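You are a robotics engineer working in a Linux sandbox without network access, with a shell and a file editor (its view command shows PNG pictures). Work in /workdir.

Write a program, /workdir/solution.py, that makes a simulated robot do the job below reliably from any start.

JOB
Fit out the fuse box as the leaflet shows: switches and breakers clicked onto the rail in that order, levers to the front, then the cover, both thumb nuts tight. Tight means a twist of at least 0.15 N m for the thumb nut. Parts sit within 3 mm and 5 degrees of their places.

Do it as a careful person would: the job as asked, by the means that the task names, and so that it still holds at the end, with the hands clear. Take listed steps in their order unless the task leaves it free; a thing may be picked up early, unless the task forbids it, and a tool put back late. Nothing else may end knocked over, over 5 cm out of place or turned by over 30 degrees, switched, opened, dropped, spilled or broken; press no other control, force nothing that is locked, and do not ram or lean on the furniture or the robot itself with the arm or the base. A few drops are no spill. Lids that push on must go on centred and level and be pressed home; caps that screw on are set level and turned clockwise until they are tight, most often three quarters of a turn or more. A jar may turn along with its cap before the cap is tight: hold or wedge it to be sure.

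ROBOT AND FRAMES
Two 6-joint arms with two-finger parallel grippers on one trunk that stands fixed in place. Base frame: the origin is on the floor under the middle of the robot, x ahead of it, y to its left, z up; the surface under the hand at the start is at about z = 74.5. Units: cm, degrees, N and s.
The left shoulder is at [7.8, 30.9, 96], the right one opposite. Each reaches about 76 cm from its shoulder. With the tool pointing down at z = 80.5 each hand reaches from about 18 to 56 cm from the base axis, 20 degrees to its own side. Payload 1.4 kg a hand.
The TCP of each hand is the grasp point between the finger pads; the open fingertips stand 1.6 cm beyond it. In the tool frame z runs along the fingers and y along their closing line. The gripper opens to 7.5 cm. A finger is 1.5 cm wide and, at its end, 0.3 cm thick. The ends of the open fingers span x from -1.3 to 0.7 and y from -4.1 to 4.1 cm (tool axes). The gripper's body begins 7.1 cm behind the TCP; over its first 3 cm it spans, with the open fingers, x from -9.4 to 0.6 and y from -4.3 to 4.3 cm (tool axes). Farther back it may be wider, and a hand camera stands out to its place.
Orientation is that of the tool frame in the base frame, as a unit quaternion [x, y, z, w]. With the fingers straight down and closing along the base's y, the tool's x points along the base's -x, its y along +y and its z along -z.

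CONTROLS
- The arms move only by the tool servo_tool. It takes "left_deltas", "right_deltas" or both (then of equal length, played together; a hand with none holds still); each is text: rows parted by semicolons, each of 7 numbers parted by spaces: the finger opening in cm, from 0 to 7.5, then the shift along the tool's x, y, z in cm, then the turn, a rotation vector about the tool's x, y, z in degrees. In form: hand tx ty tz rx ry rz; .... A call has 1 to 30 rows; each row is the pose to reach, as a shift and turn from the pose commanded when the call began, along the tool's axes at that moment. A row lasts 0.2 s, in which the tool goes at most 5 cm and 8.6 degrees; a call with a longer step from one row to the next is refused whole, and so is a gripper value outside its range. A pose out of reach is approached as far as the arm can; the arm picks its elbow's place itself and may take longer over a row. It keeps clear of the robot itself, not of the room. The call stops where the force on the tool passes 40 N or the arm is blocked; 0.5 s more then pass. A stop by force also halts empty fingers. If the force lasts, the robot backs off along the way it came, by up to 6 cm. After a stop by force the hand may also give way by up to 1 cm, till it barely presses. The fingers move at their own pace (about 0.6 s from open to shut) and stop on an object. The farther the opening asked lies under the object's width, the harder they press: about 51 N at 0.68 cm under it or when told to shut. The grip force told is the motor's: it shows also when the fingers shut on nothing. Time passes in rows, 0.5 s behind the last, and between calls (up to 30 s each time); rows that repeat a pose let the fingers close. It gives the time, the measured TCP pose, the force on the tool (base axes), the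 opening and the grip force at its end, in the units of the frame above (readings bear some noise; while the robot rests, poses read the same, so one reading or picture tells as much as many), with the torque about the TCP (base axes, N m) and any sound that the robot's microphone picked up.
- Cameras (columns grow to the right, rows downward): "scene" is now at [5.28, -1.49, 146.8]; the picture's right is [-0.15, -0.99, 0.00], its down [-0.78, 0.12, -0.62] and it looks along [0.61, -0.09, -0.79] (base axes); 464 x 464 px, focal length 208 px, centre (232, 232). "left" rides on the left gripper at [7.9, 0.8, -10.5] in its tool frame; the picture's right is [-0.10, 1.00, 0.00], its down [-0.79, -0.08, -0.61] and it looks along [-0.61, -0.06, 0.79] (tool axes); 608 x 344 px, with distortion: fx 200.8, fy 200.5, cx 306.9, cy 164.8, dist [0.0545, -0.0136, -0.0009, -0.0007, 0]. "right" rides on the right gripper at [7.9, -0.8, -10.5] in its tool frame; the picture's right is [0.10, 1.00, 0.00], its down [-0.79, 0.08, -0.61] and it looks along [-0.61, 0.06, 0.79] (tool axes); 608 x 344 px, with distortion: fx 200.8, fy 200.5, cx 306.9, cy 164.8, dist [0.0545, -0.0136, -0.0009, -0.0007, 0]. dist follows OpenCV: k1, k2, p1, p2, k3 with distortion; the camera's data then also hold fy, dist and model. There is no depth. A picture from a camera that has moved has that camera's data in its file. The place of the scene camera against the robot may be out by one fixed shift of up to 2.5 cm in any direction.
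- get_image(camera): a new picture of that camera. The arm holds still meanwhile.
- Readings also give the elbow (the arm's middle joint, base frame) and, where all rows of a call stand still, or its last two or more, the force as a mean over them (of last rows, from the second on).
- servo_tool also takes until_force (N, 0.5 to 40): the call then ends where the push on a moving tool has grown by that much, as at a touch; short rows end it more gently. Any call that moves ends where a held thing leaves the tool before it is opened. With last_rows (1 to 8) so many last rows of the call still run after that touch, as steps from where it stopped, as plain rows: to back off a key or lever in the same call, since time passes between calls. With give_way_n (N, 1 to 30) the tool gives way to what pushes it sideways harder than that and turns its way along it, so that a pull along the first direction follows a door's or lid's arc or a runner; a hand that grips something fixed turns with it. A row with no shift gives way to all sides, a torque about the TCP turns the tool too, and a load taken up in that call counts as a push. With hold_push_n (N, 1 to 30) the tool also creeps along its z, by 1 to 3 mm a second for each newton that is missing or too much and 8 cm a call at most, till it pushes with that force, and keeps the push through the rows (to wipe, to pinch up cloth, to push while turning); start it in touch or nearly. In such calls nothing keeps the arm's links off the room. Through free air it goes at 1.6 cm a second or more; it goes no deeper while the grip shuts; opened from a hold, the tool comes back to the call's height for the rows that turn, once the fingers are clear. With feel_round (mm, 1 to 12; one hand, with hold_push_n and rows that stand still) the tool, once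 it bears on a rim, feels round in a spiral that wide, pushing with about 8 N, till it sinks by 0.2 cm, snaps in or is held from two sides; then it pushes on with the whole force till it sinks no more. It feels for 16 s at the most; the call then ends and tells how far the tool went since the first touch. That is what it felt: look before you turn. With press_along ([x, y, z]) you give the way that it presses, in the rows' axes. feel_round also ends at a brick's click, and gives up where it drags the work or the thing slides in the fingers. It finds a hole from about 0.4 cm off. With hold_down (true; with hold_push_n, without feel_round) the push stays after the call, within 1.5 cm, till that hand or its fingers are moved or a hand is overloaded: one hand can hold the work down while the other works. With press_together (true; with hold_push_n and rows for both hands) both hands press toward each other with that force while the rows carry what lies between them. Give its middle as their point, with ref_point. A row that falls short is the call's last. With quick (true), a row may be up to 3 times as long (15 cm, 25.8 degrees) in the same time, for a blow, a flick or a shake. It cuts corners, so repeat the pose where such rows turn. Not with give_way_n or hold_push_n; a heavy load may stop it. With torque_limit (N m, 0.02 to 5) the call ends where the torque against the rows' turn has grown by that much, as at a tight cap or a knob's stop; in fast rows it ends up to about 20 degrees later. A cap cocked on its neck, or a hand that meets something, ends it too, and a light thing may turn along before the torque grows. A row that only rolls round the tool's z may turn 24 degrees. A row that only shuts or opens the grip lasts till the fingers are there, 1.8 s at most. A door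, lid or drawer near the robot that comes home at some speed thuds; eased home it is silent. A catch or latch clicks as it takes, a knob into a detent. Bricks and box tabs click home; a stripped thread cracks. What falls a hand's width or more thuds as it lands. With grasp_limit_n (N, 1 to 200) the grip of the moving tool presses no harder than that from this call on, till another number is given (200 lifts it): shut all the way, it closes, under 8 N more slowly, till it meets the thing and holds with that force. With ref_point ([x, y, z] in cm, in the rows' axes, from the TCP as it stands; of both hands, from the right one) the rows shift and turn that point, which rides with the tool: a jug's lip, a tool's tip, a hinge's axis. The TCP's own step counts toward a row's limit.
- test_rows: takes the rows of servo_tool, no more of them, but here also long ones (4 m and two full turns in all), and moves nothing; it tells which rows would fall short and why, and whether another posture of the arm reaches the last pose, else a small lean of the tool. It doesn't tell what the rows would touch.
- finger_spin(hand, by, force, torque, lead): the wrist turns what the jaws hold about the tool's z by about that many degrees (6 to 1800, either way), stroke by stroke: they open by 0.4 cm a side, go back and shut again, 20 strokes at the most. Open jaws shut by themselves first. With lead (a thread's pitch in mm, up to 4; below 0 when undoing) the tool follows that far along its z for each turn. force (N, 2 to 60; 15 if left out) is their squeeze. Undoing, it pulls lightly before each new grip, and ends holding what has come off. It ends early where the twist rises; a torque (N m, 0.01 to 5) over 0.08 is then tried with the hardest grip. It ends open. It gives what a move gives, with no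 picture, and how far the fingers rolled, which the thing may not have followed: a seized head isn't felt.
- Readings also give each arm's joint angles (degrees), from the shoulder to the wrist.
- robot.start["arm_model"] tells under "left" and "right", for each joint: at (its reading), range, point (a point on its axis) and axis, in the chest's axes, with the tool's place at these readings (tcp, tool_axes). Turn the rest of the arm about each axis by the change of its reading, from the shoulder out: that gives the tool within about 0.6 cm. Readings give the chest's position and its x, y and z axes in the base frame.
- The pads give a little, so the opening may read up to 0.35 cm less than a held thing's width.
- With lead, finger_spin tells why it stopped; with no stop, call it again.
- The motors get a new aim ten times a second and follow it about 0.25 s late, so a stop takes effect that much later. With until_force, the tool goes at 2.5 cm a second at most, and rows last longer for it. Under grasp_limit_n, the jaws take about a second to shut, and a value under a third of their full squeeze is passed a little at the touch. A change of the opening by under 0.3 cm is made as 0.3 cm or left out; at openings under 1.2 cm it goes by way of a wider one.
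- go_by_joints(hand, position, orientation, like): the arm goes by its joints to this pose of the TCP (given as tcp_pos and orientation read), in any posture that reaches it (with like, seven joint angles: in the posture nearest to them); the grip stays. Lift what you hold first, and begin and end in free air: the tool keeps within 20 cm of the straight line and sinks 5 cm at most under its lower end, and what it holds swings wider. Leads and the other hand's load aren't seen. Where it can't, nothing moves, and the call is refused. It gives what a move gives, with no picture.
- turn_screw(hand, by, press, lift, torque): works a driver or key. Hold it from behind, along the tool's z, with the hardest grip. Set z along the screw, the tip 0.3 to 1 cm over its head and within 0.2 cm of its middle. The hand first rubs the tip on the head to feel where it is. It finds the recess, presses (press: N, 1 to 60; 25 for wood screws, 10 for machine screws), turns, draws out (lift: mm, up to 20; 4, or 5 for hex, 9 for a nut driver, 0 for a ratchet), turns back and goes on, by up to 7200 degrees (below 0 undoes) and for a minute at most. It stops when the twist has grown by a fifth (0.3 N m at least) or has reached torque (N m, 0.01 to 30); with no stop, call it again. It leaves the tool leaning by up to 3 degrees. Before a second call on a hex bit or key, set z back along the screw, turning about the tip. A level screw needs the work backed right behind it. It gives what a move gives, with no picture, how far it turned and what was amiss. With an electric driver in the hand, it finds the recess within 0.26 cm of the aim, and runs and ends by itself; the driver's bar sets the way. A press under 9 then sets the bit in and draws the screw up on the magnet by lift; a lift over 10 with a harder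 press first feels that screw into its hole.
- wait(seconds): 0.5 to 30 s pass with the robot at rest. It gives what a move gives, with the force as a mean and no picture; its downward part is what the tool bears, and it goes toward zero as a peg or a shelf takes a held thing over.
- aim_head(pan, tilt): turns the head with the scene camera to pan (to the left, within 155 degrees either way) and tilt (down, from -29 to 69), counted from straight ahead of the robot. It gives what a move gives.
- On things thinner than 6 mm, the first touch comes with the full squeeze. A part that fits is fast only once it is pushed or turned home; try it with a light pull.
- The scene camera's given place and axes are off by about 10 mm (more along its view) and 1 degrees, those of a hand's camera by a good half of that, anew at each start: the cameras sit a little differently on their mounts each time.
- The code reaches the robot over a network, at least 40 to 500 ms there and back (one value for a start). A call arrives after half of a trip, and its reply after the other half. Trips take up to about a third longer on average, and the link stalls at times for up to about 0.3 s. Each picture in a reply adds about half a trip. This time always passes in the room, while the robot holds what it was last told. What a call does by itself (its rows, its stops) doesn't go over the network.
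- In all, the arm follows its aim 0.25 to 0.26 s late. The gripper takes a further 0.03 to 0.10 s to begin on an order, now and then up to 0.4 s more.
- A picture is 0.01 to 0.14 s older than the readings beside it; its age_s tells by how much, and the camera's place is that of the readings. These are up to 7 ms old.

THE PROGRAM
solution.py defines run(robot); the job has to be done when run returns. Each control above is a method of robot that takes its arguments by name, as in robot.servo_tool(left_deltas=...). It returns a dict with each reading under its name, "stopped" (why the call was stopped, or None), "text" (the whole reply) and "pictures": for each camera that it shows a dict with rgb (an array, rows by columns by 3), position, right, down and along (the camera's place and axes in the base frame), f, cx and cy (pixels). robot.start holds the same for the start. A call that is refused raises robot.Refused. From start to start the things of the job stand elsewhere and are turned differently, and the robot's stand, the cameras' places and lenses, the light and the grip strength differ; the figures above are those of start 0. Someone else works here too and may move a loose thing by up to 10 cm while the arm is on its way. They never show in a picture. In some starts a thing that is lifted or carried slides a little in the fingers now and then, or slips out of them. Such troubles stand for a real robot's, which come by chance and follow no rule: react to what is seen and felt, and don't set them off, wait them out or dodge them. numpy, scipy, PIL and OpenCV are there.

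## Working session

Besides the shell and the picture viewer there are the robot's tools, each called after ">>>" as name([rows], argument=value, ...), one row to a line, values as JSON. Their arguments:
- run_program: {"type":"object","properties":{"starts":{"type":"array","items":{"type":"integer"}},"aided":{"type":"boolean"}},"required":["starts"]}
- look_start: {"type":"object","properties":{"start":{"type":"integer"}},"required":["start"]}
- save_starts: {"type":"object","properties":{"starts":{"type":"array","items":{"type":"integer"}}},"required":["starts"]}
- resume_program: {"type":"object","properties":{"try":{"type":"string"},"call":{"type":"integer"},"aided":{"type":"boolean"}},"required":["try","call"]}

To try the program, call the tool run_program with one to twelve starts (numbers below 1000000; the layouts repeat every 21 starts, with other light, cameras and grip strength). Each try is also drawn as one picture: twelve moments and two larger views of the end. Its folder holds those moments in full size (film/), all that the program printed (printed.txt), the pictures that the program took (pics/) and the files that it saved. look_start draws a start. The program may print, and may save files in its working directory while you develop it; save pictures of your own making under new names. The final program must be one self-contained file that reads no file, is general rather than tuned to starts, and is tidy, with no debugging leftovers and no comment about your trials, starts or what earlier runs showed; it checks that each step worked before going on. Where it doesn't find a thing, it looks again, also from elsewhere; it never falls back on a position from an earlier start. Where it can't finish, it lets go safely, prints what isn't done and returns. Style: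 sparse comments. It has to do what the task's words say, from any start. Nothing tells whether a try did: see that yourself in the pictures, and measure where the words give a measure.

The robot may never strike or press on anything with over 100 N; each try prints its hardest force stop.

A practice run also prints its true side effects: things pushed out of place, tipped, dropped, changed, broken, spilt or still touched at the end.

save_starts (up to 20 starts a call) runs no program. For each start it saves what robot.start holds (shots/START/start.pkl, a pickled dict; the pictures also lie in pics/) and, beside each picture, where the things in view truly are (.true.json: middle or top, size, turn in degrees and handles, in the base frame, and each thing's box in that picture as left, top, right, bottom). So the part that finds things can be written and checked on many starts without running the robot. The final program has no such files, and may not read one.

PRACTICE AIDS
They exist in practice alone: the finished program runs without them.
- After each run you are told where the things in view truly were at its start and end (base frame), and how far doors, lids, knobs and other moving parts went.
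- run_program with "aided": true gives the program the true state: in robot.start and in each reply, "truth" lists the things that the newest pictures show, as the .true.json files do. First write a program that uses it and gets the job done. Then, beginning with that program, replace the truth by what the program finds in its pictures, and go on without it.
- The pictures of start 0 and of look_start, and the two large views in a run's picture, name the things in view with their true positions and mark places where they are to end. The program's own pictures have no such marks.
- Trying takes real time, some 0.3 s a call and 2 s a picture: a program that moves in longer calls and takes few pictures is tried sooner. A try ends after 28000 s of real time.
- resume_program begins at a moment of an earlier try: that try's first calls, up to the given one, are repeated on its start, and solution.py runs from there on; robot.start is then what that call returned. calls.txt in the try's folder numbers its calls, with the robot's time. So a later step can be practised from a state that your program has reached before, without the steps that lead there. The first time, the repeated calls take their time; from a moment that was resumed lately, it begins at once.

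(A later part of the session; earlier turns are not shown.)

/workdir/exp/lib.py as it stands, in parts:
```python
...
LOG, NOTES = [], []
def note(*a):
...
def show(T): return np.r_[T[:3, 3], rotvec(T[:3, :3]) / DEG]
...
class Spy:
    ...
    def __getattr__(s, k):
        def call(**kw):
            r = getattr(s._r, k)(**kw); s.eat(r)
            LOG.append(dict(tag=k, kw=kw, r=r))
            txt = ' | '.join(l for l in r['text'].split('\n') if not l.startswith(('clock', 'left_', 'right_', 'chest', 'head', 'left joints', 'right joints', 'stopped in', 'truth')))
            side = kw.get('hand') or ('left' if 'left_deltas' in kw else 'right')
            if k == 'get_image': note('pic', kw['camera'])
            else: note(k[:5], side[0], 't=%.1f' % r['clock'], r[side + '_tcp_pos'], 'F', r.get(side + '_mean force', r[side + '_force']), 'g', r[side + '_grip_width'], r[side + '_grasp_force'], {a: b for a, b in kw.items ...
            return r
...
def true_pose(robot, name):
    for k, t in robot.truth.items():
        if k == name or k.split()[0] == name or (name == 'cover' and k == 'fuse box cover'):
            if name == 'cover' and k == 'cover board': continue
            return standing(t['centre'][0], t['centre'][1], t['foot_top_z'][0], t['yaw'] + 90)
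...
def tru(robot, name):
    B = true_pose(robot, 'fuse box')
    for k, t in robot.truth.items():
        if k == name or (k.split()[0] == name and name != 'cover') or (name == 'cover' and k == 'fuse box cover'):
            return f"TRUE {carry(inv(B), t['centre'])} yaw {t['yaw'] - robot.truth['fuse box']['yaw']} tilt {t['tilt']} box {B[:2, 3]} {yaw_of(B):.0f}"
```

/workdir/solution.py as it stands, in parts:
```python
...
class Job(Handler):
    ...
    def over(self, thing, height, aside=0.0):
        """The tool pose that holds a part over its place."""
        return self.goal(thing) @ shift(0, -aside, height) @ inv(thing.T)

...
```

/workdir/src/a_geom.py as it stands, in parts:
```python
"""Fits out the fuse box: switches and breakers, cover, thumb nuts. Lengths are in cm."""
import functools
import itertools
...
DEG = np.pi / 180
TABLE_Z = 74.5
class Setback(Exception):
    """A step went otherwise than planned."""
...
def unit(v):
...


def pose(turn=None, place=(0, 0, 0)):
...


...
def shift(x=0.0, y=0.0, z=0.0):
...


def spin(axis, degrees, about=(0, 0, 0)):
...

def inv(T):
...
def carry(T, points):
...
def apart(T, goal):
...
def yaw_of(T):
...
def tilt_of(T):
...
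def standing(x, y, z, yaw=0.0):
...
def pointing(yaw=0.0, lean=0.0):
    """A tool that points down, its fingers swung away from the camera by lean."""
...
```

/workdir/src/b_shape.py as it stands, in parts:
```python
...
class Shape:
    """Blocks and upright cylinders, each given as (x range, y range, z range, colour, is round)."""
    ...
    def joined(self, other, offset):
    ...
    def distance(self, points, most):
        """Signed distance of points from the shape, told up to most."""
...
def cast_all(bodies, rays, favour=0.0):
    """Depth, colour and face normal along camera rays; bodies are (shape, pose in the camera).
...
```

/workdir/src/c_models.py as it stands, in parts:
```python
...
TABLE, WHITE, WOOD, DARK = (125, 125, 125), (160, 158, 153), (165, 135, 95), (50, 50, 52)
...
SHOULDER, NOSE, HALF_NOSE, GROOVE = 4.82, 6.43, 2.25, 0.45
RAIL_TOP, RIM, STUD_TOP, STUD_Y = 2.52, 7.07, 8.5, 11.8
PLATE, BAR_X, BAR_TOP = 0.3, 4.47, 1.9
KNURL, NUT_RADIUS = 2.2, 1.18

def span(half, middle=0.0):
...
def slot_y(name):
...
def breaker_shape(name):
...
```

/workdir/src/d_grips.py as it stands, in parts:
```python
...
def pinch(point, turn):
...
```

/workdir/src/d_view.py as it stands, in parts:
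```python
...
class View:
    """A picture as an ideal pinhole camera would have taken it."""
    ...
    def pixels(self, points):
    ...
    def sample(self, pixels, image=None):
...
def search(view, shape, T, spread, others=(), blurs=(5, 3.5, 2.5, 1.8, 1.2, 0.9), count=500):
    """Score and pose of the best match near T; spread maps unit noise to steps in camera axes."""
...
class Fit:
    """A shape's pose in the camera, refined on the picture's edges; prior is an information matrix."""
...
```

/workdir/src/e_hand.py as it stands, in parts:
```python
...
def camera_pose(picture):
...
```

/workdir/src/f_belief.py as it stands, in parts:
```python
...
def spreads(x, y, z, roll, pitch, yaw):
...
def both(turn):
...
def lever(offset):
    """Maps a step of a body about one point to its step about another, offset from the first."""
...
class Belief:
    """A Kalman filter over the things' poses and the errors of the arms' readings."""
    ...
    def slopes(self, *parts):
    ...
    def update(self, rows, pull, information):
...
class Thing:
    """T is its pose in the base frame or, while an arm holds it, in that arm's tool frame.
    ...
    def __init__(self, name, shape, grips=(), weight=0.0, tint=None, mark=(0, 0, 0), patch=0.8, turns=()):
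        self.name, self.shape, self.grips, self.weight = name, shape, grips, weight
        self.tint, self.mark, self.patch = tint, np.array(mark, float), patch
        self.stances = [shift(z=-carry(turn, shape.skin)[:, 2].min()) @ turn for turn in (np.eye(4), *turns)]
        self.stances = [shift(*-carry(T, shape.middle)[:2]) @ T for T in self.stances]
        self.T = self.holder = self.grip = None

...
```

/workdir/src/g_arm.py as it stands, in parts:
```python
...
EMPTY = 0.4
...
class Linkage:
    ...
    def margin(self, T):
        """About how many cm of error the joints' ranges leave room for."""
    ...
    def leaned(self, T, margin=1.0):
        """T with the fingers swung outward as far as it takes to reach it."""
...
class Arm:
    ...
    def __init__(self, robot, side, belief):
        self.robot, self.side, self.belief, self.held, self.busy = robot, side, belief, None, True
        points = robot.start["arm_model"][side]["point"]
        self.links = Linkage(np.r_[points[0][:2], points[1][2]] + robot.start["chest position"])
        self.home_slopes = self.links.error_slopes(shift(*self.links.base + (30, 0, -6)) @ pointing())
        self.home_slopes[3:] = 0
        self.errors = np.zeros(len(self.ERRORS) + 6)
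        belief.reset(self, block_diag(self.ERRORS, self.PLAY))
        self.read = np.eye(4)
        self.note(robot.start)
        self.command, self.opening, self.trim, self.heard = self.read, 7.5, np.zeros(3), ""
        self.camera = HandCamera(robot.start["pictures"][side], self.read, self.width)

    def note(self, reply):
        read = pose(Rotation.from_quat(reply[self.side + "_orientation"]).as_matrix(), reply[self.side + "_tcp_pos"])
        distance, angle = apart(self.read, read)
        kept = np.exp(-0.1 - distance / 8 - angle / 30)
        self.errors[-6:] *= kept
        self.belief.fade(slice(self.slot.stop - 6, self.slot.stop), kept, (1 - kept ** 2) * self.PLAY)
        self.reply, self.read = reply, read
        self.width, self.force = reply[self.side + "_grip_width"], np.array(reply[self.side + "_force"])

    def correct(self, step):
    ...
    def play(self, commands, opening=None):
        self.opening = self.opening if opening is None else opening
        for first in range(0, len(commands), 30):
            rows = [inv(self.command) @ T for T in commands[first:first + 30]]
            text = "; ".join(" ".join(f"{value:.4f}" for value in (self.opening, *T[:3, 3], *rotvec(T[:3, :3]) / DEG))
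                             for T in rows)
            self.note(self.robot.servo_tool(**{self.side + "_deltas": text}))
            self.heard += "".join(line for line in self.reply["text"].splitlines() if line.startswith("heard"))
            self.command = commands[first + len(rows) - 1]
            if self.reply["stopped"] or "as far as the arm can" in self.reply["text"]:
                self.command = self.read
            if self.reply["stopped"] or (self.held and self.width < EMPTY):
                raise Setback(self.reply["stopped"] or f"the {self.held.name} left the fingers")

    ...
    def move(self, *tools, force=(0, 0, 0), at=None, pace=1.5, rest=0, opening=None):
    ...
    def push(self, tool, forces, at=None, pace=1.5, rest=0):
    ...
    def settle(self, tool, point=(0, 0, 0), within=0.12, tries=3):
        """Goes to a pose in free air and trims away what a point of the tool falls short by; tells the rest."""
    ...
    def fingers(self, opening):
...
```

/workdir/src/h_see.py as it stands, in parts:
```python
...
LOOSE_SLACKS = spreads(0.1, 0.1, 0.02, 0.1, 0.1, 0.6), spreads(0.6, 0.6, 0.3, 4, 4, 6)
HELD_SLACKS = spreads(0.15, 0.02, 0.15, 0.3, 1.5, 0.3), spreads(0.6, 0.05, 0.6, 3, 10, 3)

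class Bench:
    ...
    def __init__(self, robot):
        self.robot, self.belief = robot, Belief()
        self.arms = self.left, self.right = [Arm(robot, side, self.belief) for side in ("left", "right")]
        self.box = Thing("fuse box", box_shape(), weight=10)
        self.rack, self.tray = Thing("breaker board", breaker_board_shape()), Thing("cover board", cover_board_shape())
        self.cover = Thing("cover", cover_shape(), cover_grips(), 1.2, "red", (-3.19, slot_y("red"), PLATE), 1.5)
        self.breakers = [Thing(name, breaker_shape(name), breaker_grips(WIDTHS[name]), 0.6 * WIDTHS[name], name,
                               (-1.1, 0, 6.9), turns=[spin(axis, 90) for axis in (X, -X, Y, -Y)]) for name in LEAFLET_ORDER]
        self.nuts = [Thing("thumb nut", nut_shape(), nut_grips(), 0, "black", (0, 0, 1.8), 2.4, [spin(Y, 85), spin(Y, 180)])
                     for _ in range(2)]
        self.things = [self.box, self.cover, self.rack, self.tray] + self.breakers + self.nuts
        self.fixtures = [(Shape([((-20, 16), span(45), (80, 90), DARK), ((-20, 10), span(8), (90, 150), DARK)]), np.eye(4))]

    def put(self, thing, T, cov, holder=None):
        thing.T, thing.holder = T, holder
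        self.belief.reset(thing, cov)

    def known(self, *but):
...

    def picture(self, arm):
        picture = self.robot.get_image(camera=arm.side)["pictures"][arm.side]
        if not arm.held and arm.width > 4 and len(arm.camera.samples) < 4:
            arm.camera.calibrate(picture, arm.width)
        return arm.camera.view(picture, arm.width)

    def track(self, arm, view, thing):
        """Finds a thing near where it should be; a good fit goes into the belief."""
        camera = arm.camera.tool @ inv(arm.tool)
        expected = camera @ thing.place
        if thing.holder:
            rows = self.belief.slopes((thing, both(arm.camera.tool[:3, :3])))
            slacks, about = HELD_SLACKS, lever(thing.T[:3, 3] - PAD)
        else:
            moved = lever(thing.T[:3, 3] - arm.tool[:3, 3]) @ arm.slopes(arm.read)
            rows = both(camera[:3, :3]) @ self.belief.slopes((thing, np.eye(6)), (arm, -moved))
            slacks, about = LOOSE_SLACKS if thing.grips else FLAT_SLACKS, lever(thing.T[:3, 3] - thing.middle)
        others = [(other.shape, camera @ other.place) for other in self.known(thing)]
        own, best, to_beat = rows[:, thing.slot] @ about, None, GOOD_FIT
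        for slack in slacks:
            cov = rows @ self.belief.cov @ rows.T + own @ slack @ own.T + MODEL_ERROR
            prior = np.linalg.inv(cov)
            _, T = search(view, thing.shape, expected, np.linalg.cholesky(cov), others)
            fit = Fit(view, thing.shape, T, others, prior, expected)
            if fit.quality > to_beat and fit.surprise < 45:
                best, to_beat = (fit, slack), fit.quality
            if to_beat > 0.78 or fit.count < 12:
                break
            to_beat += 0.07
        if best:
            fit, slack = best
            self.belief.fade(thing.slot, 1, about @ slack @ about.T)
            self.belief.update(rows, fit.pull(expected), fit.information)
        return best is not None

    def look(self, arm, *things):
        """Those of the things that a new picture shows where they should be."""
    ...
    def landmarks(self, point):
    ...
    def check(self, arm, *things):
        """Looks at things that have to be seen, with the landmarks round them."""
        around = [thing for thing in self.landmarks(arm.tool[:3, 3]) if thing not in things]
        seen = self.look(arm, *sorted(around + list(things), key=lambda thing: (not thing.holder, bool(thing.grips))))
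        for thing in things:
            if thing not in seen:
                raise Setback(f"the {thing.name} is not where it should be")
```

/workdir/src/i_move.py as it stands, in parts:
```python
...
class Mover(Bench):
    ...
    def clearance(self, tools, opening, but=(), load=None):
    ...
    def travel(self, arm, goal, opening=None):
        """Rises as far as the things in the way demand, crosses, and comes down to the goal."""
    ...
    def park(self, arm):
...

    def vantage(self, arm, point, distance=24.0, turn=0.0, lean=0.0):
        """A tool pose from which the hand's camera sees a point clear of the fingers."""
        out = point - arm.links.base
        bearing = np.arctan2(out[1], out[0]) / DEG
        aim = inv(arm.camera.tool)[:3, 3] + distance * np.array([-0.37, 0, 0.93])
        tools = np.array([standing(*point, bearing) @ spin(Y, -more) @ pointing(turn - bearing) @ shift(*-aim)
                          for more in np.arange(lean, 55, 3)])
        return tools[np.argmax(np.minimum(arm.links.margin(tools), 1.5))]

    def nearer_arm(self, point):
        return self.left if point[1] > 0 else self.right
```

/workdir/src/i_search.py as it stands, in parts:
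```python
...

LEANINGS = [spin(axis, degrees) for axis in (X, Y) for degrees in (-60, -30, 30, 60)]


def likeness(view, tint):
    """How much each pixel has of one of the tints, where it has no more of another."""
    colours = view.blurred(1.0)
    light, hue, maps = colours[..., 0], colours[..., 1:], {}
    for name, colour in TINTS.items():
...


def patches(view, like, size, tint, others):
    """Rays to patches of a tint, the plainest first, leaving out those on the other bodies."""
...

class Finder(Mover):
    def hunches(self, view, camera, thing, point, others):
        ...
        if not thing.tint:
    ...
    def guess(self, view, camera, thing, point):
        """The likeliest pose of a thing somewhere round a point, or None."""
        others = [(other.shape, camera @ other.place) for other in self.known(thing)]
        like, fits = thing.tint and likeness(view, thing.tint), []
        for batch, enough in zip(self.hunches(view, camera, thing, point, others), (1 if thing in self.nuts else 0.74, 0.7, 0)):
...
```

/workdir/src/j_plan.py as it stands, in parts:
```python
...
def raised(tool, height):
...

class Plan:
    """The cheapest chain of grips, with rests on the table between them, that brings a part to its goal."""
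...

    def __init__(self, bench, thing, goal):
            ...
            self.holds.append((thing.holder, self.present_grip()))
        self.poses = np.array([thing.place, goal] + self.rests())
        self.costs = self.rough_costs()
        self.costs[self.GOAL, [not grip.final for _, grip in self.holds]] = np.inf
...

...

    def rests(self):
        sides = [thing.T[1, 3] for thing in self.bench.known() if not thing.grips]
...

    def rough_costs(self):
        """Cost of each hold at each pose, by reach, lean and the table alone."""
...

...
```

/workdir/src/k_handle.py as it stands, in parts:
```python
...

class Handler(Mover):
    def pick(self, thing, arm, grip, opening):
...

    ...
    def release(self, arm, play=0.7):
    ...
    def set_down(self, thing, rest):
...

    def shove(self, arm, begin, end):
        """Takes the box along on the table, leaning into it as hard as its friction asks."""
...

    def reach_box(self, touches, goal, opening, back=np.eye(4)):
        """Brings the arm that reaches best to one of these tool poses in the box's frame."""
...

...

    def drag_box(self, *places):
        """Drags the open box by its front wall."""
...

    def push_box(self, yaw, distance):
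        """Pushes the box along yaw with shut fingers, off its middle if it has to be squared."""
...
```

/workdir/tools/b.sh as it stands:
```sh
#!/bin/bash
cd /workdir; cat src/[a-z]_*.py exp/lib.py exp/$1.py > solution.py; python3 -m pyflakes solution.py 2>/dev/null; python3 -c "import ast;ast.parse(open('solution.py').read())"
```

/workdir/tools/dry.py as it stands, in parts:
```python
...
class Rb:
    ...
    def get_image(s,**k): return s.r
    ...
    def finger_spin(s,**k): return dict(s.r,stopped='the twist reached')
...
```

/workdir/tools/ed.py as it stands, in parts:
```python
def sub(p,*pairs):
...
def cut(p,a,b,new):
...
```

View /workdir/v/a.png

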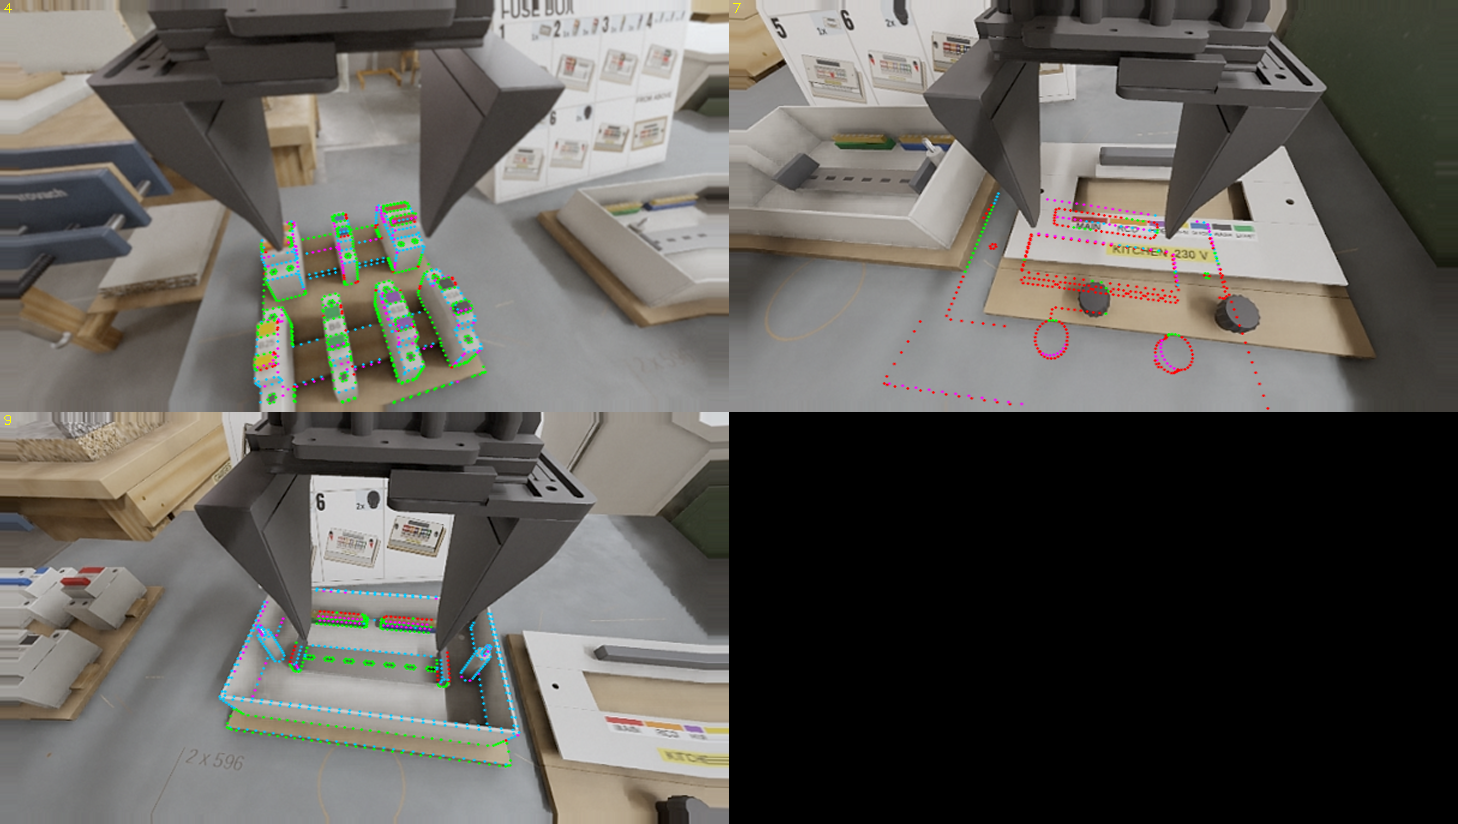

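```bash
cd /workdir && cat > /tmp/p.py <<'E'
import sys;sys.path.insert(0,'tools')
from ed import *
cut('src/i_search.py','class Finder',None,'''def alike(thing, T, other):
    """Whether two poses are much the same, a nut's turn about its own axis aside."""
    moved = carry(T, [(0, 0, 0), thing.mark]) - carry(other, [(0, 0, 0), thing.mark])
    return np.linalg.norm(moved[1]) < 1.2 and np.linalg.norm(moved[1] - moved[0]) < 0.6


class Finder(Mover):
    def hunches(self, view, camera, thing, point):
        """Batches of rough poses in the camera, each with its spread; the likelier batches come first."""
        turn, eye, others = camera[:3, :3], inv(camera)[:3, 3], self.bodies(camera, thing)
        if not thing.tint:
            spread = both(turn) @ np.sqrt(spreads(1.5, 1.5, 1.5, 6, 6, 8))
            yield [(camera @ shift(point[0] + x, point[1] + y, TABLE_Z), spread)
                   for x, y in itertools.product(range(-12, 13, 2), repeat=2)]
            return
        size, marks = thing.patch * view.f / np.linalg.norm(point - eye), []
        for ray in patches(view, likeness(view, thing.tint), size, thing.tint, others):
            depth, ray = cast_all(others, ray[None])[0][0], ray @ turn
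            if ray[2] < -0.2 and np.linalg.norm(eye + ray * (point - eye)[2] / ray[2] - point) < 20:
                floor = max(eye[2] + depth * ray[2], TABLE_Z)
                marks += [(unit(ray), floor)] + [(unit(ray), TABLE_Z + 1)] * int(floor > TABLE_Z + 3)
        spread = np.sqrt(spreads(*[0.15 * thing.patch + 0.15] * 2, 0.1, 7, 7, 10))
        for stances in (thing.stances[:1], thing.stances[1:], LEANINGS):
            batch = []
            for (ray, floor), stance, yaw in itertools.islice(itertools.product(marks, stances, range(0, 360, 30)), 380):
                height = floor + carry(stance, thing.mark)[2]
                T = standing(*eye + ray * (height - eye[2]) / ray[2], yaw) @ pose(stance[:3, :3]) @ shift(*-thing.mark)
                deeper = np.r_[3 * thing.shape.spacing * ray, 0, 0, 0]
                batch.append((camera @ T, both(turn) @ lever(-T[:3, :3] @ thing.mark) @ np.c_[spread, deeper]))
            yield batch

    def weighed(self, view, camera, thing, T, hunch, spread):
        """The fit near T, without merit if the tint is wrong or the thing would be inside another."""
        others = self.bodies(camera, thing)
        _, T = search(view, thing.shape, T, 0.4 * spread, others, (2.5, 1.8, 1.2, 0.9), 60)
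        fit = Fit(view, thing.shape, T, others, np.linalg.inv(spread @ spread.T), hunch)
        fit.merit *= np.exp(-fit.surprise / 120)
        if thing.tint:
            middle, mark = carry(fit.T, [thing.shape.middle]), view.pixels(carry(fit.T, [thing.mark]))
            fit.merit *= all(shape.distance(carry(inv(at), middle), 1) > 0.3 for shape, at in others)
            fit.merit *= 1 if view.sample(mark, likeness(view, thing.tint)) > 0.05 else 0.4
        return fit

    def guesses(self, view, camera, thing, point):
        """The likeliest poses of a thing that lies somewhere round a point."""
        fits = []
        for batch, enough in zip(self.hunches(view, camera, thing, point), (1 if thing in self.nuts else 0.74, 0.7, 0)):
            rough = [(*search(view, thing.shape, T, spread, (), (4, 2.5, 2.1), 45), T, spread) for T, spread in batch]
            rough.sort(key=lambda found: -found[0])
            fits += [self.weighed(view, camera, thing, *found[1:]) for found in rough[:30 if thing.tint else 8]]
            fits = sorted((fit for fit in fits if fit.merit > CHANCE_MERIT), key=lambda fit: -fit.merit)
            if fits and fits[0].quality > enough:
                break
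        return [inv(camera) @ fit.T for fit in fits]

    def ranked(self, thing, poses, sights):
        """Distinct poses with what each picture has to say for them, the best first."""
        ranking = []
        for T in poses:
            if len(ranking) < 8 and not any(alike(thing, T, other) for other, _ in ranking):
                spread, votes = lever(-T[:3, :3] @ thing.shape.middle) @ np.sqrt(spreads(0.5, 0.5, 0.3, 3, 3, 3)), []
                for view, camera in sights:
                    turned = both(camera[:3, :3]) @ spread
                    _, near = search(view, thing.shape, camera @ T, turned, (), (4, 2.5, 2.1), 200)
                    fit = self.weighed(view, camera, thing, near, camera @ T, turned)
                    votes.append((fit.merit - CHANCE_MERIT) * min(1, fit.count / 40))
                ranking.append((inv(camera) @ fit.T if votes[-1] > 0 else T, np.array(votes)))
        return sorted((entry for entry in ranking if entry[1].sum() > 0), key=lambda entry: -entry[1].sum())

    def adopt(self, arm, view, camera, thing, ranking):
        """Takes the best pose for true if two pictures agree on it and it has no close rival."""
        T, votes = ranking[0]
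        rivals = [against.sum() for other, against in ranking
                  if not alike(thing, T, other) and np.linalg.norm((T - other)[:3] @ np.r_[thing.shape.middle, 1]) < 2]
        if (votes > 0.15).sum() < 2 or votes[-1] < 0.15 or votes.sum() < 0.6 + max(rivals, default=0) * (len(votes) < 4):
            return False
        if thing.tint:
            self.put(thing, T, spreads(1, 1, 1, 6, 6, 6))
        else:
            self.put(thing, standing(*T[:2, 3], TABLE_Z, yaw_of(T)), spreads(4, 4, 0.03, 0.1, 0.1, 8))
        if not self.track(arm, view, thing, camera @ T):
            thing.T = None
        return thing.T is not None

    def level(self, thing):
        """What seems to stand nearly level does stand level."""
        for stance in thing.stances[:1 if thing in self.nuts else None]:
            up = (thing.T @ inv(stance))[:3, 2]
            if up[2] > np.cos((10 if thing in self.nuts else 3.5) * DEG):
                information = spreads(0, 0, 0, 1, 1, 0) / (0.6 * DEG) ** 4
                pull = information @ np.r_[0, 0, 0, np.cross(up, Z)]
                self.belief.update(self.belief.slopes((thing, np.eye(6))), pull, information)

    def find(self, point, *things, arm=None, looks=24):
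        """Looks for things from one side after another, round a point first and then all over the table."""
        sides = [thing.T[1, 3] for thing in (self.rack, self.tray)]
        spots = itertools.product((30, 43, 56), np.linspace(min(sides) - 3, max(sides) + 3, 6), [TABLE_Z + 2])
        spots = [point] * 2 + sorted(map(np.array, spots), key=lambda spot: np.linalg.norm(spot - point)) * 2
        sights, rankings = [], {thing: [] for thing in things}
        for thing in things:
            thing.T = None
        for turn, lean in itertools.islice(itertools.cycle(((-30, 10), (30, 10), (0, 25), (-60, 0), (60, 0))), looks):
            hints = [carry(ranking[0][0], thing.shape.middle) for thing, ranking in rankings.items() if ranking]
            hints = [hint for hint in hints if np.linalg.norm(hint - hints[0]) < 20]
            spot = np.mean(hints, axis=0) if hints else spots.pop(0)
            looker = arm or self.free_arm(spot)
            self.travel(looker, self.vantage(looker, spot, 20 if things[0] in self.nuts else 26, turn, lean), 7.5)
            view = self.picture(looker)
            unseen = [mark for mark in self.landmarks(spot) if not self.track(looker, view, mark)]
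            sights = sights[-3:] + [(view, looker.camera.tool @ inv(looker.tool))]
            for thing in list(rankings):
                poses = [T for T, _ in rankings[thing][:4]]
                rankings[thing] = self.ranked(thing, poses + self.guesses(*sights[-1], thing, spot), sights)
                if rankings[thing] and self.adopt(looker, *sights[-1], thing, rankings[thing]):
                    del rankings[thing]
            for mark in unseen:
                self.track(looker, view, mark)
            if not rankings:
                for thing in things:
                    self.level(thing)
                return
        raise Setback("not found: " + ", ".join(thing.name for thing in rankings))

    def overview(self, pan):
        """Rough poses of the box and the two boards, from the head's camera."""
        self.robot.aim_head(pan=pan, tilt=52)
        picture = self.robot.get_image(camera="scene")["pictures"]["scene"]
        view, camera, found = View(picture), inv(camera_pose(picture)), []
        spread = both(camera[:3, :3]) @ np.sqrt(spreads(2.5, 2.5, 0.5, 0, 0, 7))
        for shape in (self.box.shape, self.rack.shape, self.tray.shape.joined(self.cover.shape, COVER_ON_BOARD)):
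            starts = [shift(x, y, TABLE_Z) for x in range(34, 66, 5) for y in range(-70, 71, 5)
                      if all(abs(y - T[1, 3]) > 24 for T in found)]
            _, T = max((search(view, shape, camera @ T, spread, (), (2.5, 2.1, 1.2), 80) for T in starts), key=lambda s: s[0])
            T = inv(camera) @ T
            found.append(standing(*T[:2, 3], TABLE_Z, yaw_of(T)))
        return found
''')
sub('src/i_search.py',("LEANINGS = [spin(axis, degrees) for","CHANCE_MERIT = 0.75\nLEANINGS = [shift(z=2) @ spin(axis, degrees) for"),("def likeness","@functools.lru_cache(32)\ndef likeness"))
sub('src/c_models.py',("KNURL, NUT_RADIUS","COVER_ON_BOARD = (2, 0, 2.1)\nKNURL, NUT_RADIUS"))
sub('src/h_see.py',("def track(self, arm, view, thing):","def track(self, arm, view, thing, found=None):"),
('''        others = [(other.shape, camera @ other.place) for other in self.known(thing)]
''','''        others = self.bodies(camera, thing)
'''),
("            _, T = search(view, thing.shape, expected, np.linalg.cholesky(cov), others)\n","            T = search(view, thing.shape, expected, np.linalg.cholesky(cov), others)[1] if found is None else found\n"),
("    def picture(self, arm):",'''    def bodies(self, camera, but):
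        return [(thing.shape, camera @ thing.place) for thing in self.known(but)]

    def picture(self, arm):'''),
("spreads(0.6, 0.05, 0.6, 3, 10, 3)","spreads(0.6, 0.05, 0.6, 3, 10, 3), spreads(1, 0.05, 1, 1, 25, 1)"),
('''        for thing in things:
            if thing not in seen:
                raise Setback(f"the {thing.name} is not where it should be")''','''        self.doubted = [thing for thing in things if thing not in seen]
        if self.doubted:
            raise Setback(f"the {self.doubted[0].name} is not where it should be")'''),
("self.robot, self.belief = robot, Belief()","self.robot, self.belief, self.doubted = robot, Belief(), []"))
cut('src/i_move.py','    def vantage',None,'''    def vantage(self, arm, point, distance=24.0, turn=0.0, lean=0.0):
        """A free tool pose from which the hand's camera sees a point clear of the fingers."""
        out = point - arm.links.base
        bearing = np.arctan2(out[1], out[0]) / DEG
        for farther in range(0, 16, 2):
            aim = inv(arm.camera.tool)[:3, 3] + (distance + farther) * np.array([-0.33, 0, 0.94])
            tools = np.array([standing(*point, bearing) @ spin(Y, -more) @ pointing(turn - bearing / 2) @ shift(*-aim)
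                              for more in np.arange(lean, 60, 3)])
            tool = tools[np.argmax(np.minimum(arm.links.margin(tools), 1.5))]
            if self.clearance([tool], 7.5) > 2.5:
                break
        return tool

    def free_arm(self, point):
        return min((arm for arm in self.arms if not arm.held), key=lambda arm: np.linalg.norm(point - arm.links.base))
''')
sub('src/g_arm.py',('''            self.heard += "".join(line for line in self.reply["text"].splitlines() if line.startswith("heard"))
''',''),("        self.reply, self.read = reply, read\n",'''        self.reply, self.read = reply, read
        self.heard += "".join(line for line in reply["text"].splitlines() if line.startswith("heard"))
'''),("        self.read = np.eye(4)\n",'        self.read, self.heard = np.eye(4), ""\n'),
('self.command, self.opening, self.trim, self.heard = self.read, 7.5, np.zeros(3), ""','self.command, self.opening, self.trim = self.read, 7.5, np.zeros(3)'),
('self.width, self.force = reply[self.side + "_grip_width"], np.array(reply[self.side + "_force"])','self.width = reply[self.side + "_grip_width"]'))
open('src/g_arm.py','a').write('''
    def twist(self, degrees, torque):
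        """Turns a nut with the fingers; tells whether the torque was reached."""
        self.note(self.robot.finger_spin(hand=self.side, by=degrees, torque=torque, lead=float(np.sign(degrees))))
        self.command, self.opening = self.read, min(self.width, 7.5)
        return "torque asked" in (self.reply["stopped"] or "")
''')
cut('src/k_handle.py','    def shove','    def reach_box','''    def withdraw(self, arm):
        """Eases off, lets go of anything that isn't a part, and rises."""
        if arm.held and arm.width < EMPTY:
            self.put(arm.held, arm.held.place, spreads(2, 2, 2, 20, 20, 20))
            arm.held = None
        tool = arm.links.leaned(arm.tool, 0)
        if not arm.held:
            arm.move(tool, rest=2, opening=min(arm.width + 1.4, 7.5))
        if tool[2, 3] < TABLE_Z + 14:
            arm.move(*(arm.links.leaned(raised(tool, height), 0.3) for height in (2, 4.5)), pace=1)

    def shove(self, arm, begin, end, at=None):
        """Takes the box along on the table, leaning into it as hard as its friction asks."""
        way = unit(end[:3, 3] - begin[:3, 3])
        force = 0.65 * self.box.weight
        with contextlib.suppress(Setback):
            arm.push(begin, [2 * way, 0.8 * force * way], pace=0.8)
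            for _ in range(4):
                arm.move(end, force=force * way, at=at, pace=1, rest=1)
                short = (end[:3, 3] - arm.tool[:3, 3]) @ way
                if short < 1.2:
                    break
                force += min(0.7 * short, 4)
        moved = (arm.tool[:3, 3] - begin[:3, 3]) * (1, 1, 0)
        self.put(self.box, shift(*moved) @ self.box.T, spreads(1, 1, 0.02, 0.05, 0.05, 4))
        last = shift(*moved) @ pose(end[:3, :3], begin[:3, 3])
        arm.move(last, pace=2)
        return last

''')
cut('src/k_handle.py','    def drag_box','    def push_box','''    def drag_box(self, place):
        """Drags the open box by its front wall."""
        touches = [shift(-7.35, 0, RIM - 0.3) @ pointing(yaw, lean) for lean in (0, 12, 24) for yaw in (90, -90)]
        arm, touch = self.reach_box(touches, shift(*place), 3)
        arm.fingers(0)
        last = self.shove(arm, self.box.T @ touch, shift(*place) @ touch, place + RIM * Z)
        arm.fingers(3)
        arm.move(shift(z=4) @ last)

''')
sub('src/a_geom.py',("import functools","import contextlib\nimport functools"))
E
python3 /tmp/p.py; cat > src/m_job.py <<'E'


# ---------------------------------------------------------------- the job

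WORK_X, WORK_Y = 38.0, -2.0  # both arms reach the whole box here
NUT_TORQUE = 0.22


class Job(Handler):
    def __init__(self, robot):
        super().__init__(robot)
        self.home = None
        self.seats = {part: (0, slot_y(part.tint), RAIL_TOP - GROOVE) for part in self.breakers}
        self.seats.update({self.cover: (0, 0, RIM), self.nuts[0]: (0, -STUD_Y, RIM + PLATE), self.nuts[1]: (0, STUD_Y, RIM + PLATE)})

    def goal(self, thing):
        return self.box.T @ shift(*self.seats[thing])

    def over(self, thing, height, aside=0.0):
        """The tool pose that holds a part over its place."""
        return self.goal(thing) @ shift(0, -aside, height) @ inv(thing.T)

    def offset(self, thing):
        return inv(self.goal(thing)) @ thing.place

    def sits(self, thing, *within):
        offset = self.offset(thing)
        turned = tilt_of(offset) / 3 if thing in self.nuts else apart(offset, np.eye(4))[1]
        return np.all(np.abs(offset[:3, 3]) < within) and turned < 4

    def fasten(self, thing):
        """From here on the part counts as a piece of the box."""
        self.box.shape = self.box.shape.joined(thing.shape, self.seats[thing])
        self.box.weight += thing.weight
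        thing.T = None

    def survey(self, box):
        for arm in self.arms:
            if arm.busy:
                self.park(arm)
        rough = dict(zip((box, self.rack, self.tray), self.overview(next(self.pans))))
        for thing, T in rough.items():
            self.put(thing, T, spreads(3, 3, 0.03, 0.1, 0.1, 3))
        self.find(box.middle, box, looks=5)
        self.home = box.T
        for board in (self.rack, self.tray):
            self.put(board, shift(*box.T[:3, 3] - rough[box][:3, 3]) @ rough[board], spreads(1, 1, 0.03, 0.1, 0.1, 2))
        # The hands keep out of the room behind the box, where the leaflet stands, and beyond the cover.
        self.fixtures += [(Shape([((15, 40), span(24), (0, 22), WHITE)]), box.T),
                          (Shape([(span(60), (-60, -26), (0, 22), WHITE)]), shift(*self.tray.T[:3, 3]))]
        self.cover.last_seen = carry(self.tray.T, COVER_ON_BOARD)
        for nut in self.nuts:
            nut.last_seen = carry(self.tray.T, (-10, 0, 2))
        for part in self.breakers:
            part.last_seen = self.rack.middle + 5 * Z
        for things in ([self.cover], self.nuts):
            with contextlib.suppress(Setback):
                self.find(things[0].last_seen, *things, looks=8)

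    def review(self, thing, arm=None):
        """Looks at a thing from above, and searches for it if it is not where it should be."""
        if thing.T is not None:
            looker = arm or self.free_arm(thing.middle)
            self.travel(looker, self.vantage(looker, thing.middle, 26), 7.5)
            with contextlib.suppress(Setback):
                return self.check(looker, thing)
        self.find(thing.last_seen, thing, arm=arm)

    def fetch_box(self, box):
        place = np.array([WORK_X, min(WORK_Y, carry(self.rack.T, self.rack.shape.skin)[:, 1].min() - 17), TABLE_Z])
        for slack in (1, 1.3, 2):
            if np.all(np.abs([*(box.T[:3, 3] - place)[:2], yaw_of(box.T)]) < slack * np.array([1.5, 1.8, 5])):
                break
            self.drag_box(place)
            self.review(box)
        self.find(box.middle, box, arm=self.free_arm(self.rack.middle))
        with contextlib.suppress(Setback):
            self.find(self.breakers[0].last_seen, *sorted(self.breakers, key=lambda part: part.tint == "black"), looks=8)

    def return_box(self, box):
        for _ in range(8):
            x, y, _ = self.home[:3, 3] + (-0.7, 0.5, 0) - box.T[:3, 3]
            if abs(y) > 1.8:
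                self.push_box(90 * np.sign(y), min(abs(y), 11))
            elif x > 1.8:
                self.push_box(0, min(x, 11))
            else:
                return
            self.review(box)
        raise Setback("the box did not get back to its place")

    def bring(self, thing):
        """Gets a part into a grip from which it can be fitted."""
        for _ in range(5):
            if not thing.holder:
                plan = Plan(self, thing, self.goal(thing))
                self.pick(thing, plan.arm, plan.grip, plan.opening)
                self.check(plan.arm, thing)
            plan = Plan(self, thing, self.goal(thing))
            if plan.rest is None:
                return thing.holder
            self.set_down(thing, plan.rest)
        raise Setback(f"no good grip on the {thing.name}")

    def snapped(self):
        return any("snap" in arm.heard for arm in self.arms)

    def fit_breaker(self, part):
        if not (self.snapped() and self.sits(part, 0.3, 0.3, 0.3)):
            arm = self.bring(part)
            self.left.heard = self.right.heard = ""
            self.lower_breaker(arm, part)
            self.press_breaker(arm, part)
        if part.holder:
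            self.release(part.holder)
        self.fasten(part)
        self.left.heard = self.right.heard = ""

    def lower_breaker(self, arm, part):
        """Brings it down a little to the right of its place, and slides it down its left neighbour."""
        self.travel(arm, self.over(part, 8, 1))
        self.check(arm, part, self.box)
        arm.move(self.over(part, 6, 1), self.over(part, 4, 0.8))
        arm.settle(self.over(part, 3.4, 0.6), part.T[:3, 3], 0.2, 2)
        self.check(arm, part, self.box)
        height = 3.1 if part is self.breakers[-1] else 1.2
        arm.settle(self.over(part, height, 0.3), part.T[:3, 3], 0.15)
        back, left, foot = self.goal(part)[:3, (0, 1, 3)].T
        arm.move(self.over(part, height), force=left, at=foot + (height + 1.5) * Z, pace=0.5)
        arm.move(self.over(part, 0), force=left - 2.5 * Z, at=foot + 3 * Z, pace=0.4, rest=1)
        self.check(arm, part, self.box)
        if not self.sits(part, 0.2, 0.25, 0.3):
            arm.push(self.over(part, 0), [2 * k * back + 2 * left - 3 * Z for k in (1, -1, 0)], foot, pace=0.4, rest=1)
            self.check(arm, part, self.box)
        if not self.sits(part, 0.25, 0.3, 0.36):
            raise Setback(f"the {part.name} did not drop onto the rail")

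    def press_breaker(self, arm, part):
        left, foot = self.goal(part)[:3, (1, 3)].T
        with contextlib.suppress(Setback):
            for force in (20, 28, 35):
                if not self.snapped():
                    arm.push(self.over(part, 0), [0.5 * left - force * Z], foot, rest=2)
        arm.push(self.over(part, 0), [-2 * Z], foot)
        if not self.snapped():
            raise Setback(f"the {part.name} did not click")

    def lower_onto_studs(self, thing, heights, seated):
        """Lines a part up from some heights, and lets it down till it is no higher than seated."""
        arm = self.bring(thing)
        self.travel(arm, self.over(thing, 4.5))
        self.check(arm, thing, self.box)
        for height in heights:
            arm.settle(self.over(thing, height), thing.T[:3, 3], 0.08)
            self.check(arm, thing, self.box)
        if not self.sits(thing, 0.25, 0.25, 3):
            raise Setback(f"the {thing.name} is not lined up")
        middle = self.goal(thing)[:3, 3]
        arm.move(self.over(thing, seated / 2), force=-2 * Z, at=middle, pace=0.3, rest=2)
        self.check(arm, thing, self.box)
        for size in (1.5, 2.5):
            if not self.sits(thing, 0.3, 0.3, seated):
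                circle = [(size * np.cos(a), size * np.sin(a), -1) for a in range(8)]
                arm.push(self.over(thing, seated / 2), circle + [-2 * Z], middle, pace=0.5, rest=2)
                self.check(arm, thing, self.box)
        if not self.sits(thing, 0.35, 0.35, seated + 0.1):
            raise Setback(f"the {thing.name} did not go onto its stud")
        self.release(arm)
        self.check(arm, thing, self.box)

    def fit_cover(self, cover):
        def seated():
            return not cover.holder and self.sits(cover, 0.3, 0.3, 0.3) and tilt_of(self.offset(cover)) < 1.8

        if not seated():
            self.lower_onto_studs(cover, (2.8, 1.9, 1.9), 0.2)
        if not seated():
            raise Setback("the cover is not down")
        self.fasten(cover)

    def fit_nut(self, nut):
        if nut.holder or not self.sits(nut, 0.35, 0.35, 0.9):
            self.lower_onto_studs(nut, (1.8, 1.55), 0.8)
        if not self.sits(nut, 0.35, 0.35, 0.9):
            raise Setback("the nut did not stay on its stud")
        self.tighten(nut)
        self.fasten(nut)

    def tighten(self, nut):
        def tool(height):
            return self.goal(nut) @ pinch((0, 0, KNURL + np.clip(self.offset(nut)[2, 3], 0, 0.7) + height), pointing(yaw))

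        arm = self.free_arm(nut.middle)
        out = nut.middle - arm.links.base
        yaw = np.arctan2(out[1], out[0]) / DEG
        self.travel(arm, tool(4), 4.5)
        self.check(arm, nut, self.box)
        stops = 0
        for _ in range(10):
            arm.settle(tool(0), within=0.1)
            stops = stops + 1 if arm.twist(120 if stops else 720, NUT_TORQUE) else 0
            arm.move(shift(z=3) @ arm.tool, tool(3), opening=4.5)
            self.check(arm, nut, self.box)
            if stops == 2 and self.sits(nut, 0.35, 0.35, 0.25):
                return
            if stops == 2:
                arm.settle(tool(0))
                arm.twist(-360, 2 * NUT_TORQUE)
                break
        raise Setback("the nut did not run down its thread")

    def recover(self, thing):
        for arm in self.arms:
            if arm.busy:
                with contextlib.suppress(Setback):
                    self.withdraw(arm)
        if self.home is None:
            return
        if thing.holder and not self.look(thing.holder, thing):
            self.lay_aside(thing)
        if thing is self.box or self.box in self.doubted or self.box.T is None:
            self.review(self.box)
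        if thing.grips and not thing.holder:
            self.find(thing.last_seen, thing)

    def lay_aside(self, thing):
        """Lets go of a part just over a free spot of the table."""
        arm, spot = thing.holder, free_spots(self, thing)[0]
        lowest = carry(thing.place, thing.shape.skin)[:, 2].min()
        tool = shift(*(spot - thing.middle)[:2], TABLE_Z - lowest) @ arm.tool
        self.travel(arm, shift(z=3) @ tool)
        arm.move(arm.links.leaned(shift(z=0.3) @ tool), pace=0.5)
        self.release(arm, 1.5)

    def persist(self, step, thing, tries=10):
        for attempt in range(tries):
            try:
                if attempt or thing.T is None:
                    self.recover(thing)
                step(thing)
                return True
            except (Setback, self.robot.Refused) as trouble:
                print(f"{thing.name}, try {attempt + 1}: {trouble}")
        return False

    def stand_clear(self):
        for arm in self.arms:
            for step in (self.withdraw, lambda arm: arm.held and self.lay_aside(arm.held), self.park):
                if arm.busy or arm.held:
                    with contextlib.suppress(Setback, self.robot.Refused):
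                        step(arm)

    def work(self):
        steps = [("find the fuse box", self.survey, self.box), ("draw the box near", self.fetch_box, self.box)]
        steps += [(f"fit the {part.name}", self.fit_breaker, part) for part in self.breakers]
        steps += [("fit the cover", self.fit_cover, self.cover)]
        steps += [(f"tighten the {side} nut", self.fit_nut, nut) for side, nut in zip(("right", "left"), self.nuts)]
        while steps and self.persist(*steps[0][1:]):
            steps.pop(0)
        undone = [what for what, _, _ in steps]
        if undone:
            self.stand_clear()
        if self.home is not None and not self.persist(self.return_box, self.box):
            undone.append("put the box back")
        self.stand_clear()
        print("Not done: " + "; ".join(undone) if undone else "The fuse box is fitted out.")


def run(robot):
    Job(robot).work()
E
cat > /tmp/p.py <<'E'
import sys;sys.path.insert(0,'tools')
from ed import *
s=open('src/j_plan.py').read()
cut('src/j_plan.py','    def rests','    def rough_costs','')
sub('src/j_plan.py',("        self.poses = np.array([thing.place, goal] + self.rests())\n",'''        rests = [standing(*spot, yaw) @ stance
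                 for spot in free_spots(bench, thing) for stance in thing.stances[:3] for yaw in range(0, 360, 20)]
        self.poses = np.array([thing.place, goal] + rests)
'''),("class Plan:",'''def free_spots(bench, thing):
    """A few spots of the table with room for a thing, the best first."""
    sides = [board.T[1, 3] for board in (bench.rack, bench.tray)]
    spots = np.array(list(itertools.product(range(28, 52, 3), np.arange(min(sides), max(sides) + 9, 3), [TABLE_Z])))
    room = np.full(len(spots), 15.0)
    for other in bench.known(thing):
        room = np.minimum(room, other.shape.distance(carry(inv(other.place), spots + 0.7 * Z), 15))
    needed = min(np.ptp(thing.shape.skin, axis=0).max() / 2 + 1, room.max())
    merit = np.where(room >= needed, np.minimum(room, 10), -np.inf)
    merit -= 0.04 * np.linalg.norm(spots - thing.middle, axis=1) + 0.05 * (spots[:, 0] - 39) ** 2
    chosen = []
    while len(chosen) < 5 and merit.max() > -np.inf:
        chosen.append(spots[merit.argmax()])
        merit[np.linalg.norm(spots - chosen[-1], axis=1) < 12] = -np.inf
    return chosen


class Plan:'''))
sub('src/k_handle.py',("class Handler(Mover)","class Handler(Finder)"))
sub('src/f_belief.py',("self.T = self.holder = self.grip = None","self.T = self.holder = self.grip = self.last_seen = None"))
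sub('src/h_see.py',("        thing.T, thing.holder = T, holder\n","        thing.T, thing.holder = T, holder\n        thing.last_seen = np.minimum(thing.middle, (np.inf, np.inf, TABLE_Z + 5))\n"),
("robot, Belief(), []\n","robot, Belief(), []\n        self.pans = itertools.cycle((0, -20, 20))\n"),
("Thing(name, breaker_shape(name)",'Thing(name + " part", breaker_shape(name)'))
sub('src/i_search.py',("unseen = [mark for mark in self.landmarks(spot) if not self.track(looker, view, mark)]","unseen = [mark for mark in self.landmarks(spot) if things[0].tint and not self.track(looker, view, mark)]"))
sub('exp/lib.py',("if k == name or k.split()[0] == name or","if k == name or k.split()[0] + ' part' == name or"),("(k.split()[0] == name and name != 'cover')","k.split()[0] + ' part' == name"),
("    B = true_pose(robot, 'fuse box')\n","    B = true_pose(robot, 'fuse box')\n    if B is None: return ''\n"),
("if k == 'get_image': note('pic', kw['camera'])","if k in ('get_image', 'aim_head'): note('pic', *kw.values())"))
E
python3 /tmp/p.py; cat > exp/e7.py <<'E'
_ranked = Finder.ranked
def ranked(self, thing, poses, sights):
    r = _ranked(self, thing, poses, sights)
    note('   RANK', thing.name, len(poses), *[f'{carry(T, thing.shape.middle).round(1)} t{tilt_of(T):.0f} y{yaw_of(T):.0f} {v.round(1)};' for T, v in r[:3]], 'cpu %.0f' % time.process_time())
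    return r
Finder.ranked = ranked
def main(robot):
    b = Job(robot); _check = b.check
    def check(arm, *things):
        try: _check(arm, *things)
        finally:
            t = things[0]
            if t.grips and b.box.T is not None: note('REL', t.name, show(b.offset(t)), *([tru(robot, 'thumb nut%d' % k) for k in (0, 1)] if t in b.nuts else [tru(robot, t.name)]))
            elif not t.grips: note('BOX', show(t.T), tru(robot, 'fuse box'))
    b.check = check
    _p = b.persist
    def persist(step, thing): note('STEP', step.__name__, thing.name); return _p(step, thing, 5)
    b.persist = persist
    b.work(); print(len(LOG), 'calls', 'cpu %.0f' % time.process_time())
E
tools/b.sh e7
```

```text
(no output)
```

>>> run_program(starts=[0,1], aided=true)

```text
start 0: the program ran to its end; ended at 1987 s after 597 calls; force stops 0; side effects: none; picture: runs/012_start0/film.png
truly, at the start (base frame, cm): fuse box cover middle [53.5, -55.5, 77.5], turned -90.0 degrees; red main switch middle [60.1, 17.3, 79.3], turned -84.0 degrees; orange safety switch middle [58.6, 32.2, 79.3], turned -84.0 degrees; purple breaker middle [48.1, 20.7, 79.3], turned -84.0 degrees; yellow breaker middle [47.0, 32.1, 79.3], turned -84.0 degrees; blue breaker middle [59.3, 24.8, 79.3], turned -84.0 degrees; black breaker middle [48.6, 15.2, 79.3], turned -84.0 degrees; green breaker middle [47.5, 26.4, 79.3], turned -84.0 degrees; thumb nut middle [43.0, -50.5, 76.8], turned -90.0 degrees; thumb nut middle [43.0, -60.5, 76.8], turned -90.0 degrees; fuse box middle [54.0, -22.5, 78.8], turned -90.0 degrees; breaker board middle [53.6, 24.2, 75.3], turned -84.0 degrees; vice handle middle [59.3, 64.0, 77.7], turned to 0.0 degrees (shut 0.0, open 4900.0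)
truly, at the end (base frame, cm): fuse box cover middle [56.6, -21.9, 82.6], turned -87.0 degrees; red main switch middle [56.4, -15.7, 80.2], turned -87.0 degrees; orange safety switch middle [56.5, -19.3, 80.2], turned -87.0 degrees; purple breaker middle [56.6, -22.0, 80.2], turned -87.0 degrees; yellow breaker middle [56.7, -23.8, 80.2], turned -87.0 degrees; blue breaker middle [56.8, -25.6, 80.2], turned -87.0 degrees; black breaker middle [56.9, -27.4, 80.2], turned -87.0 degrees; green breaker middle [57.0, -29.2, 80.2], turned -87.0 degrees; thumb nut middle [56.1, -10.2, 83.4], turned -77.0 degrees; thumb nut middle [57.1, -33.8, 83.4], turned 164.0 degrees; cover board middle [51.5, -55.5, 75.5], turned -90.0 degrees; breaker board middle [53.5, 24.2, 75.3], turned -84.0 degrees; vice handle middle [59.3, 64.0, 77.7], turned to 0.0 degrees (shut 0.0, open 4900.0); fuse box middle [56.6, -22.0, 78.8], turned -88.0 degrees
truly, parts that move: vice handle turns from 0 (shut) to 4900 (open) degrees: 0 at the start, 0 to 0 on the way, 0 at the end; vice jaw slides from -2 (shut) to 55 (open) mm: -2 at the start, -2 to -2 on the way, -2 at the end
thumb nut, try 1: the nut did not run down its thread
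The fuse box is fitted out.
597 calls cpu 155

start 1: the program ran to its end; ended at 217 s after 62 calls; force stops 0; side effects: none; picture: runs/012_start1/film.png
truly, at the start (base frame, cm): fuse box cover middle [49.3, -36.0, 77.5], turned -92.0 degrees; red main switch middle [51.6, 36.5, 79.3], turned -91.0 degrees; orange safety switch middle [52.0, 51.5, 79.3], turned -91.0 degrees; purple breaker middle [40.1, 41.3, 79.3], turned -91.0 degrees; yellow breaker middle [40.4, 52.8, 79.3], turned -91.0 degrees; blue breaker middle [51.8, 44.0, 79.3], turned -91.0 degrees; black breaker middle [40.0, 35.8, 79.3], turned -91.0 degrees; green breaker middle [40.3, 47.1, 79.3], turned -91.0 degrees; thumb nut middle [37.6, -30.5, 76.6], turned -171.0 degrees; thumb nut middle [35.0, -42.9, 75.6], turned 179.0 degrees; breaker board middle [46.0, 44.1, 75.3], turned -91.0 degrees; fuse box middle [49.0, -2.5, 78.8], turned -90.0 degrees; cover board middle [47.3, -35.9, 75.5], turned -92.0 degrees
truly, at the end (base frame, cm): fuse box cover middle [49.3, -36.0, 77.5], turned -92.0 degrees; red main switch middle [51.6, 36.5, 79.3], turned -91.0 degrees; orange safety switch middle [55.3, 58.4, 76.7], turned 89.0 degrees; purple breaker middle [39.9, 37.1, 77.0], turned -80.0 degrees; yellow breaker middle [40.3, 52.6, 79.3], turned -86.0 degrees; blue breaker middle [51.7, 44.0, 79.3], turned -91.0 degrees; black breaker middle [40.0, 29.9, 75.7], turned 89.0 degrees; green breaker middle [40.1, 43.7, 77.7], turned -92.0 degrees; thumb nut middle [37.6, -30.5, 76.6], turned -171.0 degrees; thumb nut middle [35.0, -42.9, 75.6], turned 179.0 degrees; breaker board middle [45.9, 44.1, 75.3], turned -91.0 degrees; cover board middle [47.3,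 -35.9, 75.5], turned -92.0 degrees; polishing rag middle [38.2, -82.9, 96.1], its own corners [[24.5, -96.2, 96.1], [50.5, -96.6, 96.1], [51.3, -70.4, 96.1], [25.2, -69.9, 96.1]], 100% lying open
truly, parts that move: vice handle turns from 0 (shut) to 4900 (open) degrees: 0 at the start, 0 to 0 on the way, 0 at the end; vice jaw slides from -2 (shut) to 55 (open) mm: -2 at the start, -2 to -2 on the way, -2 at the end
fuse box, try 1: a pose is out of reach
fuse box, try 2: a pose is out of reach
fuse box, try 3: a pose is out of reach
fuse box, try 4: a pose is out of reach
fuse box, try 5: a pose is out of reach
Not done: draw the box near; fit the red part; fit the orange part; fit the purple part; fit the yellow part; fit the blue part; fit the black part; fit the green part; fit the cover; tighten the right nut; tighten the left nut
62 calls cpu 124
```

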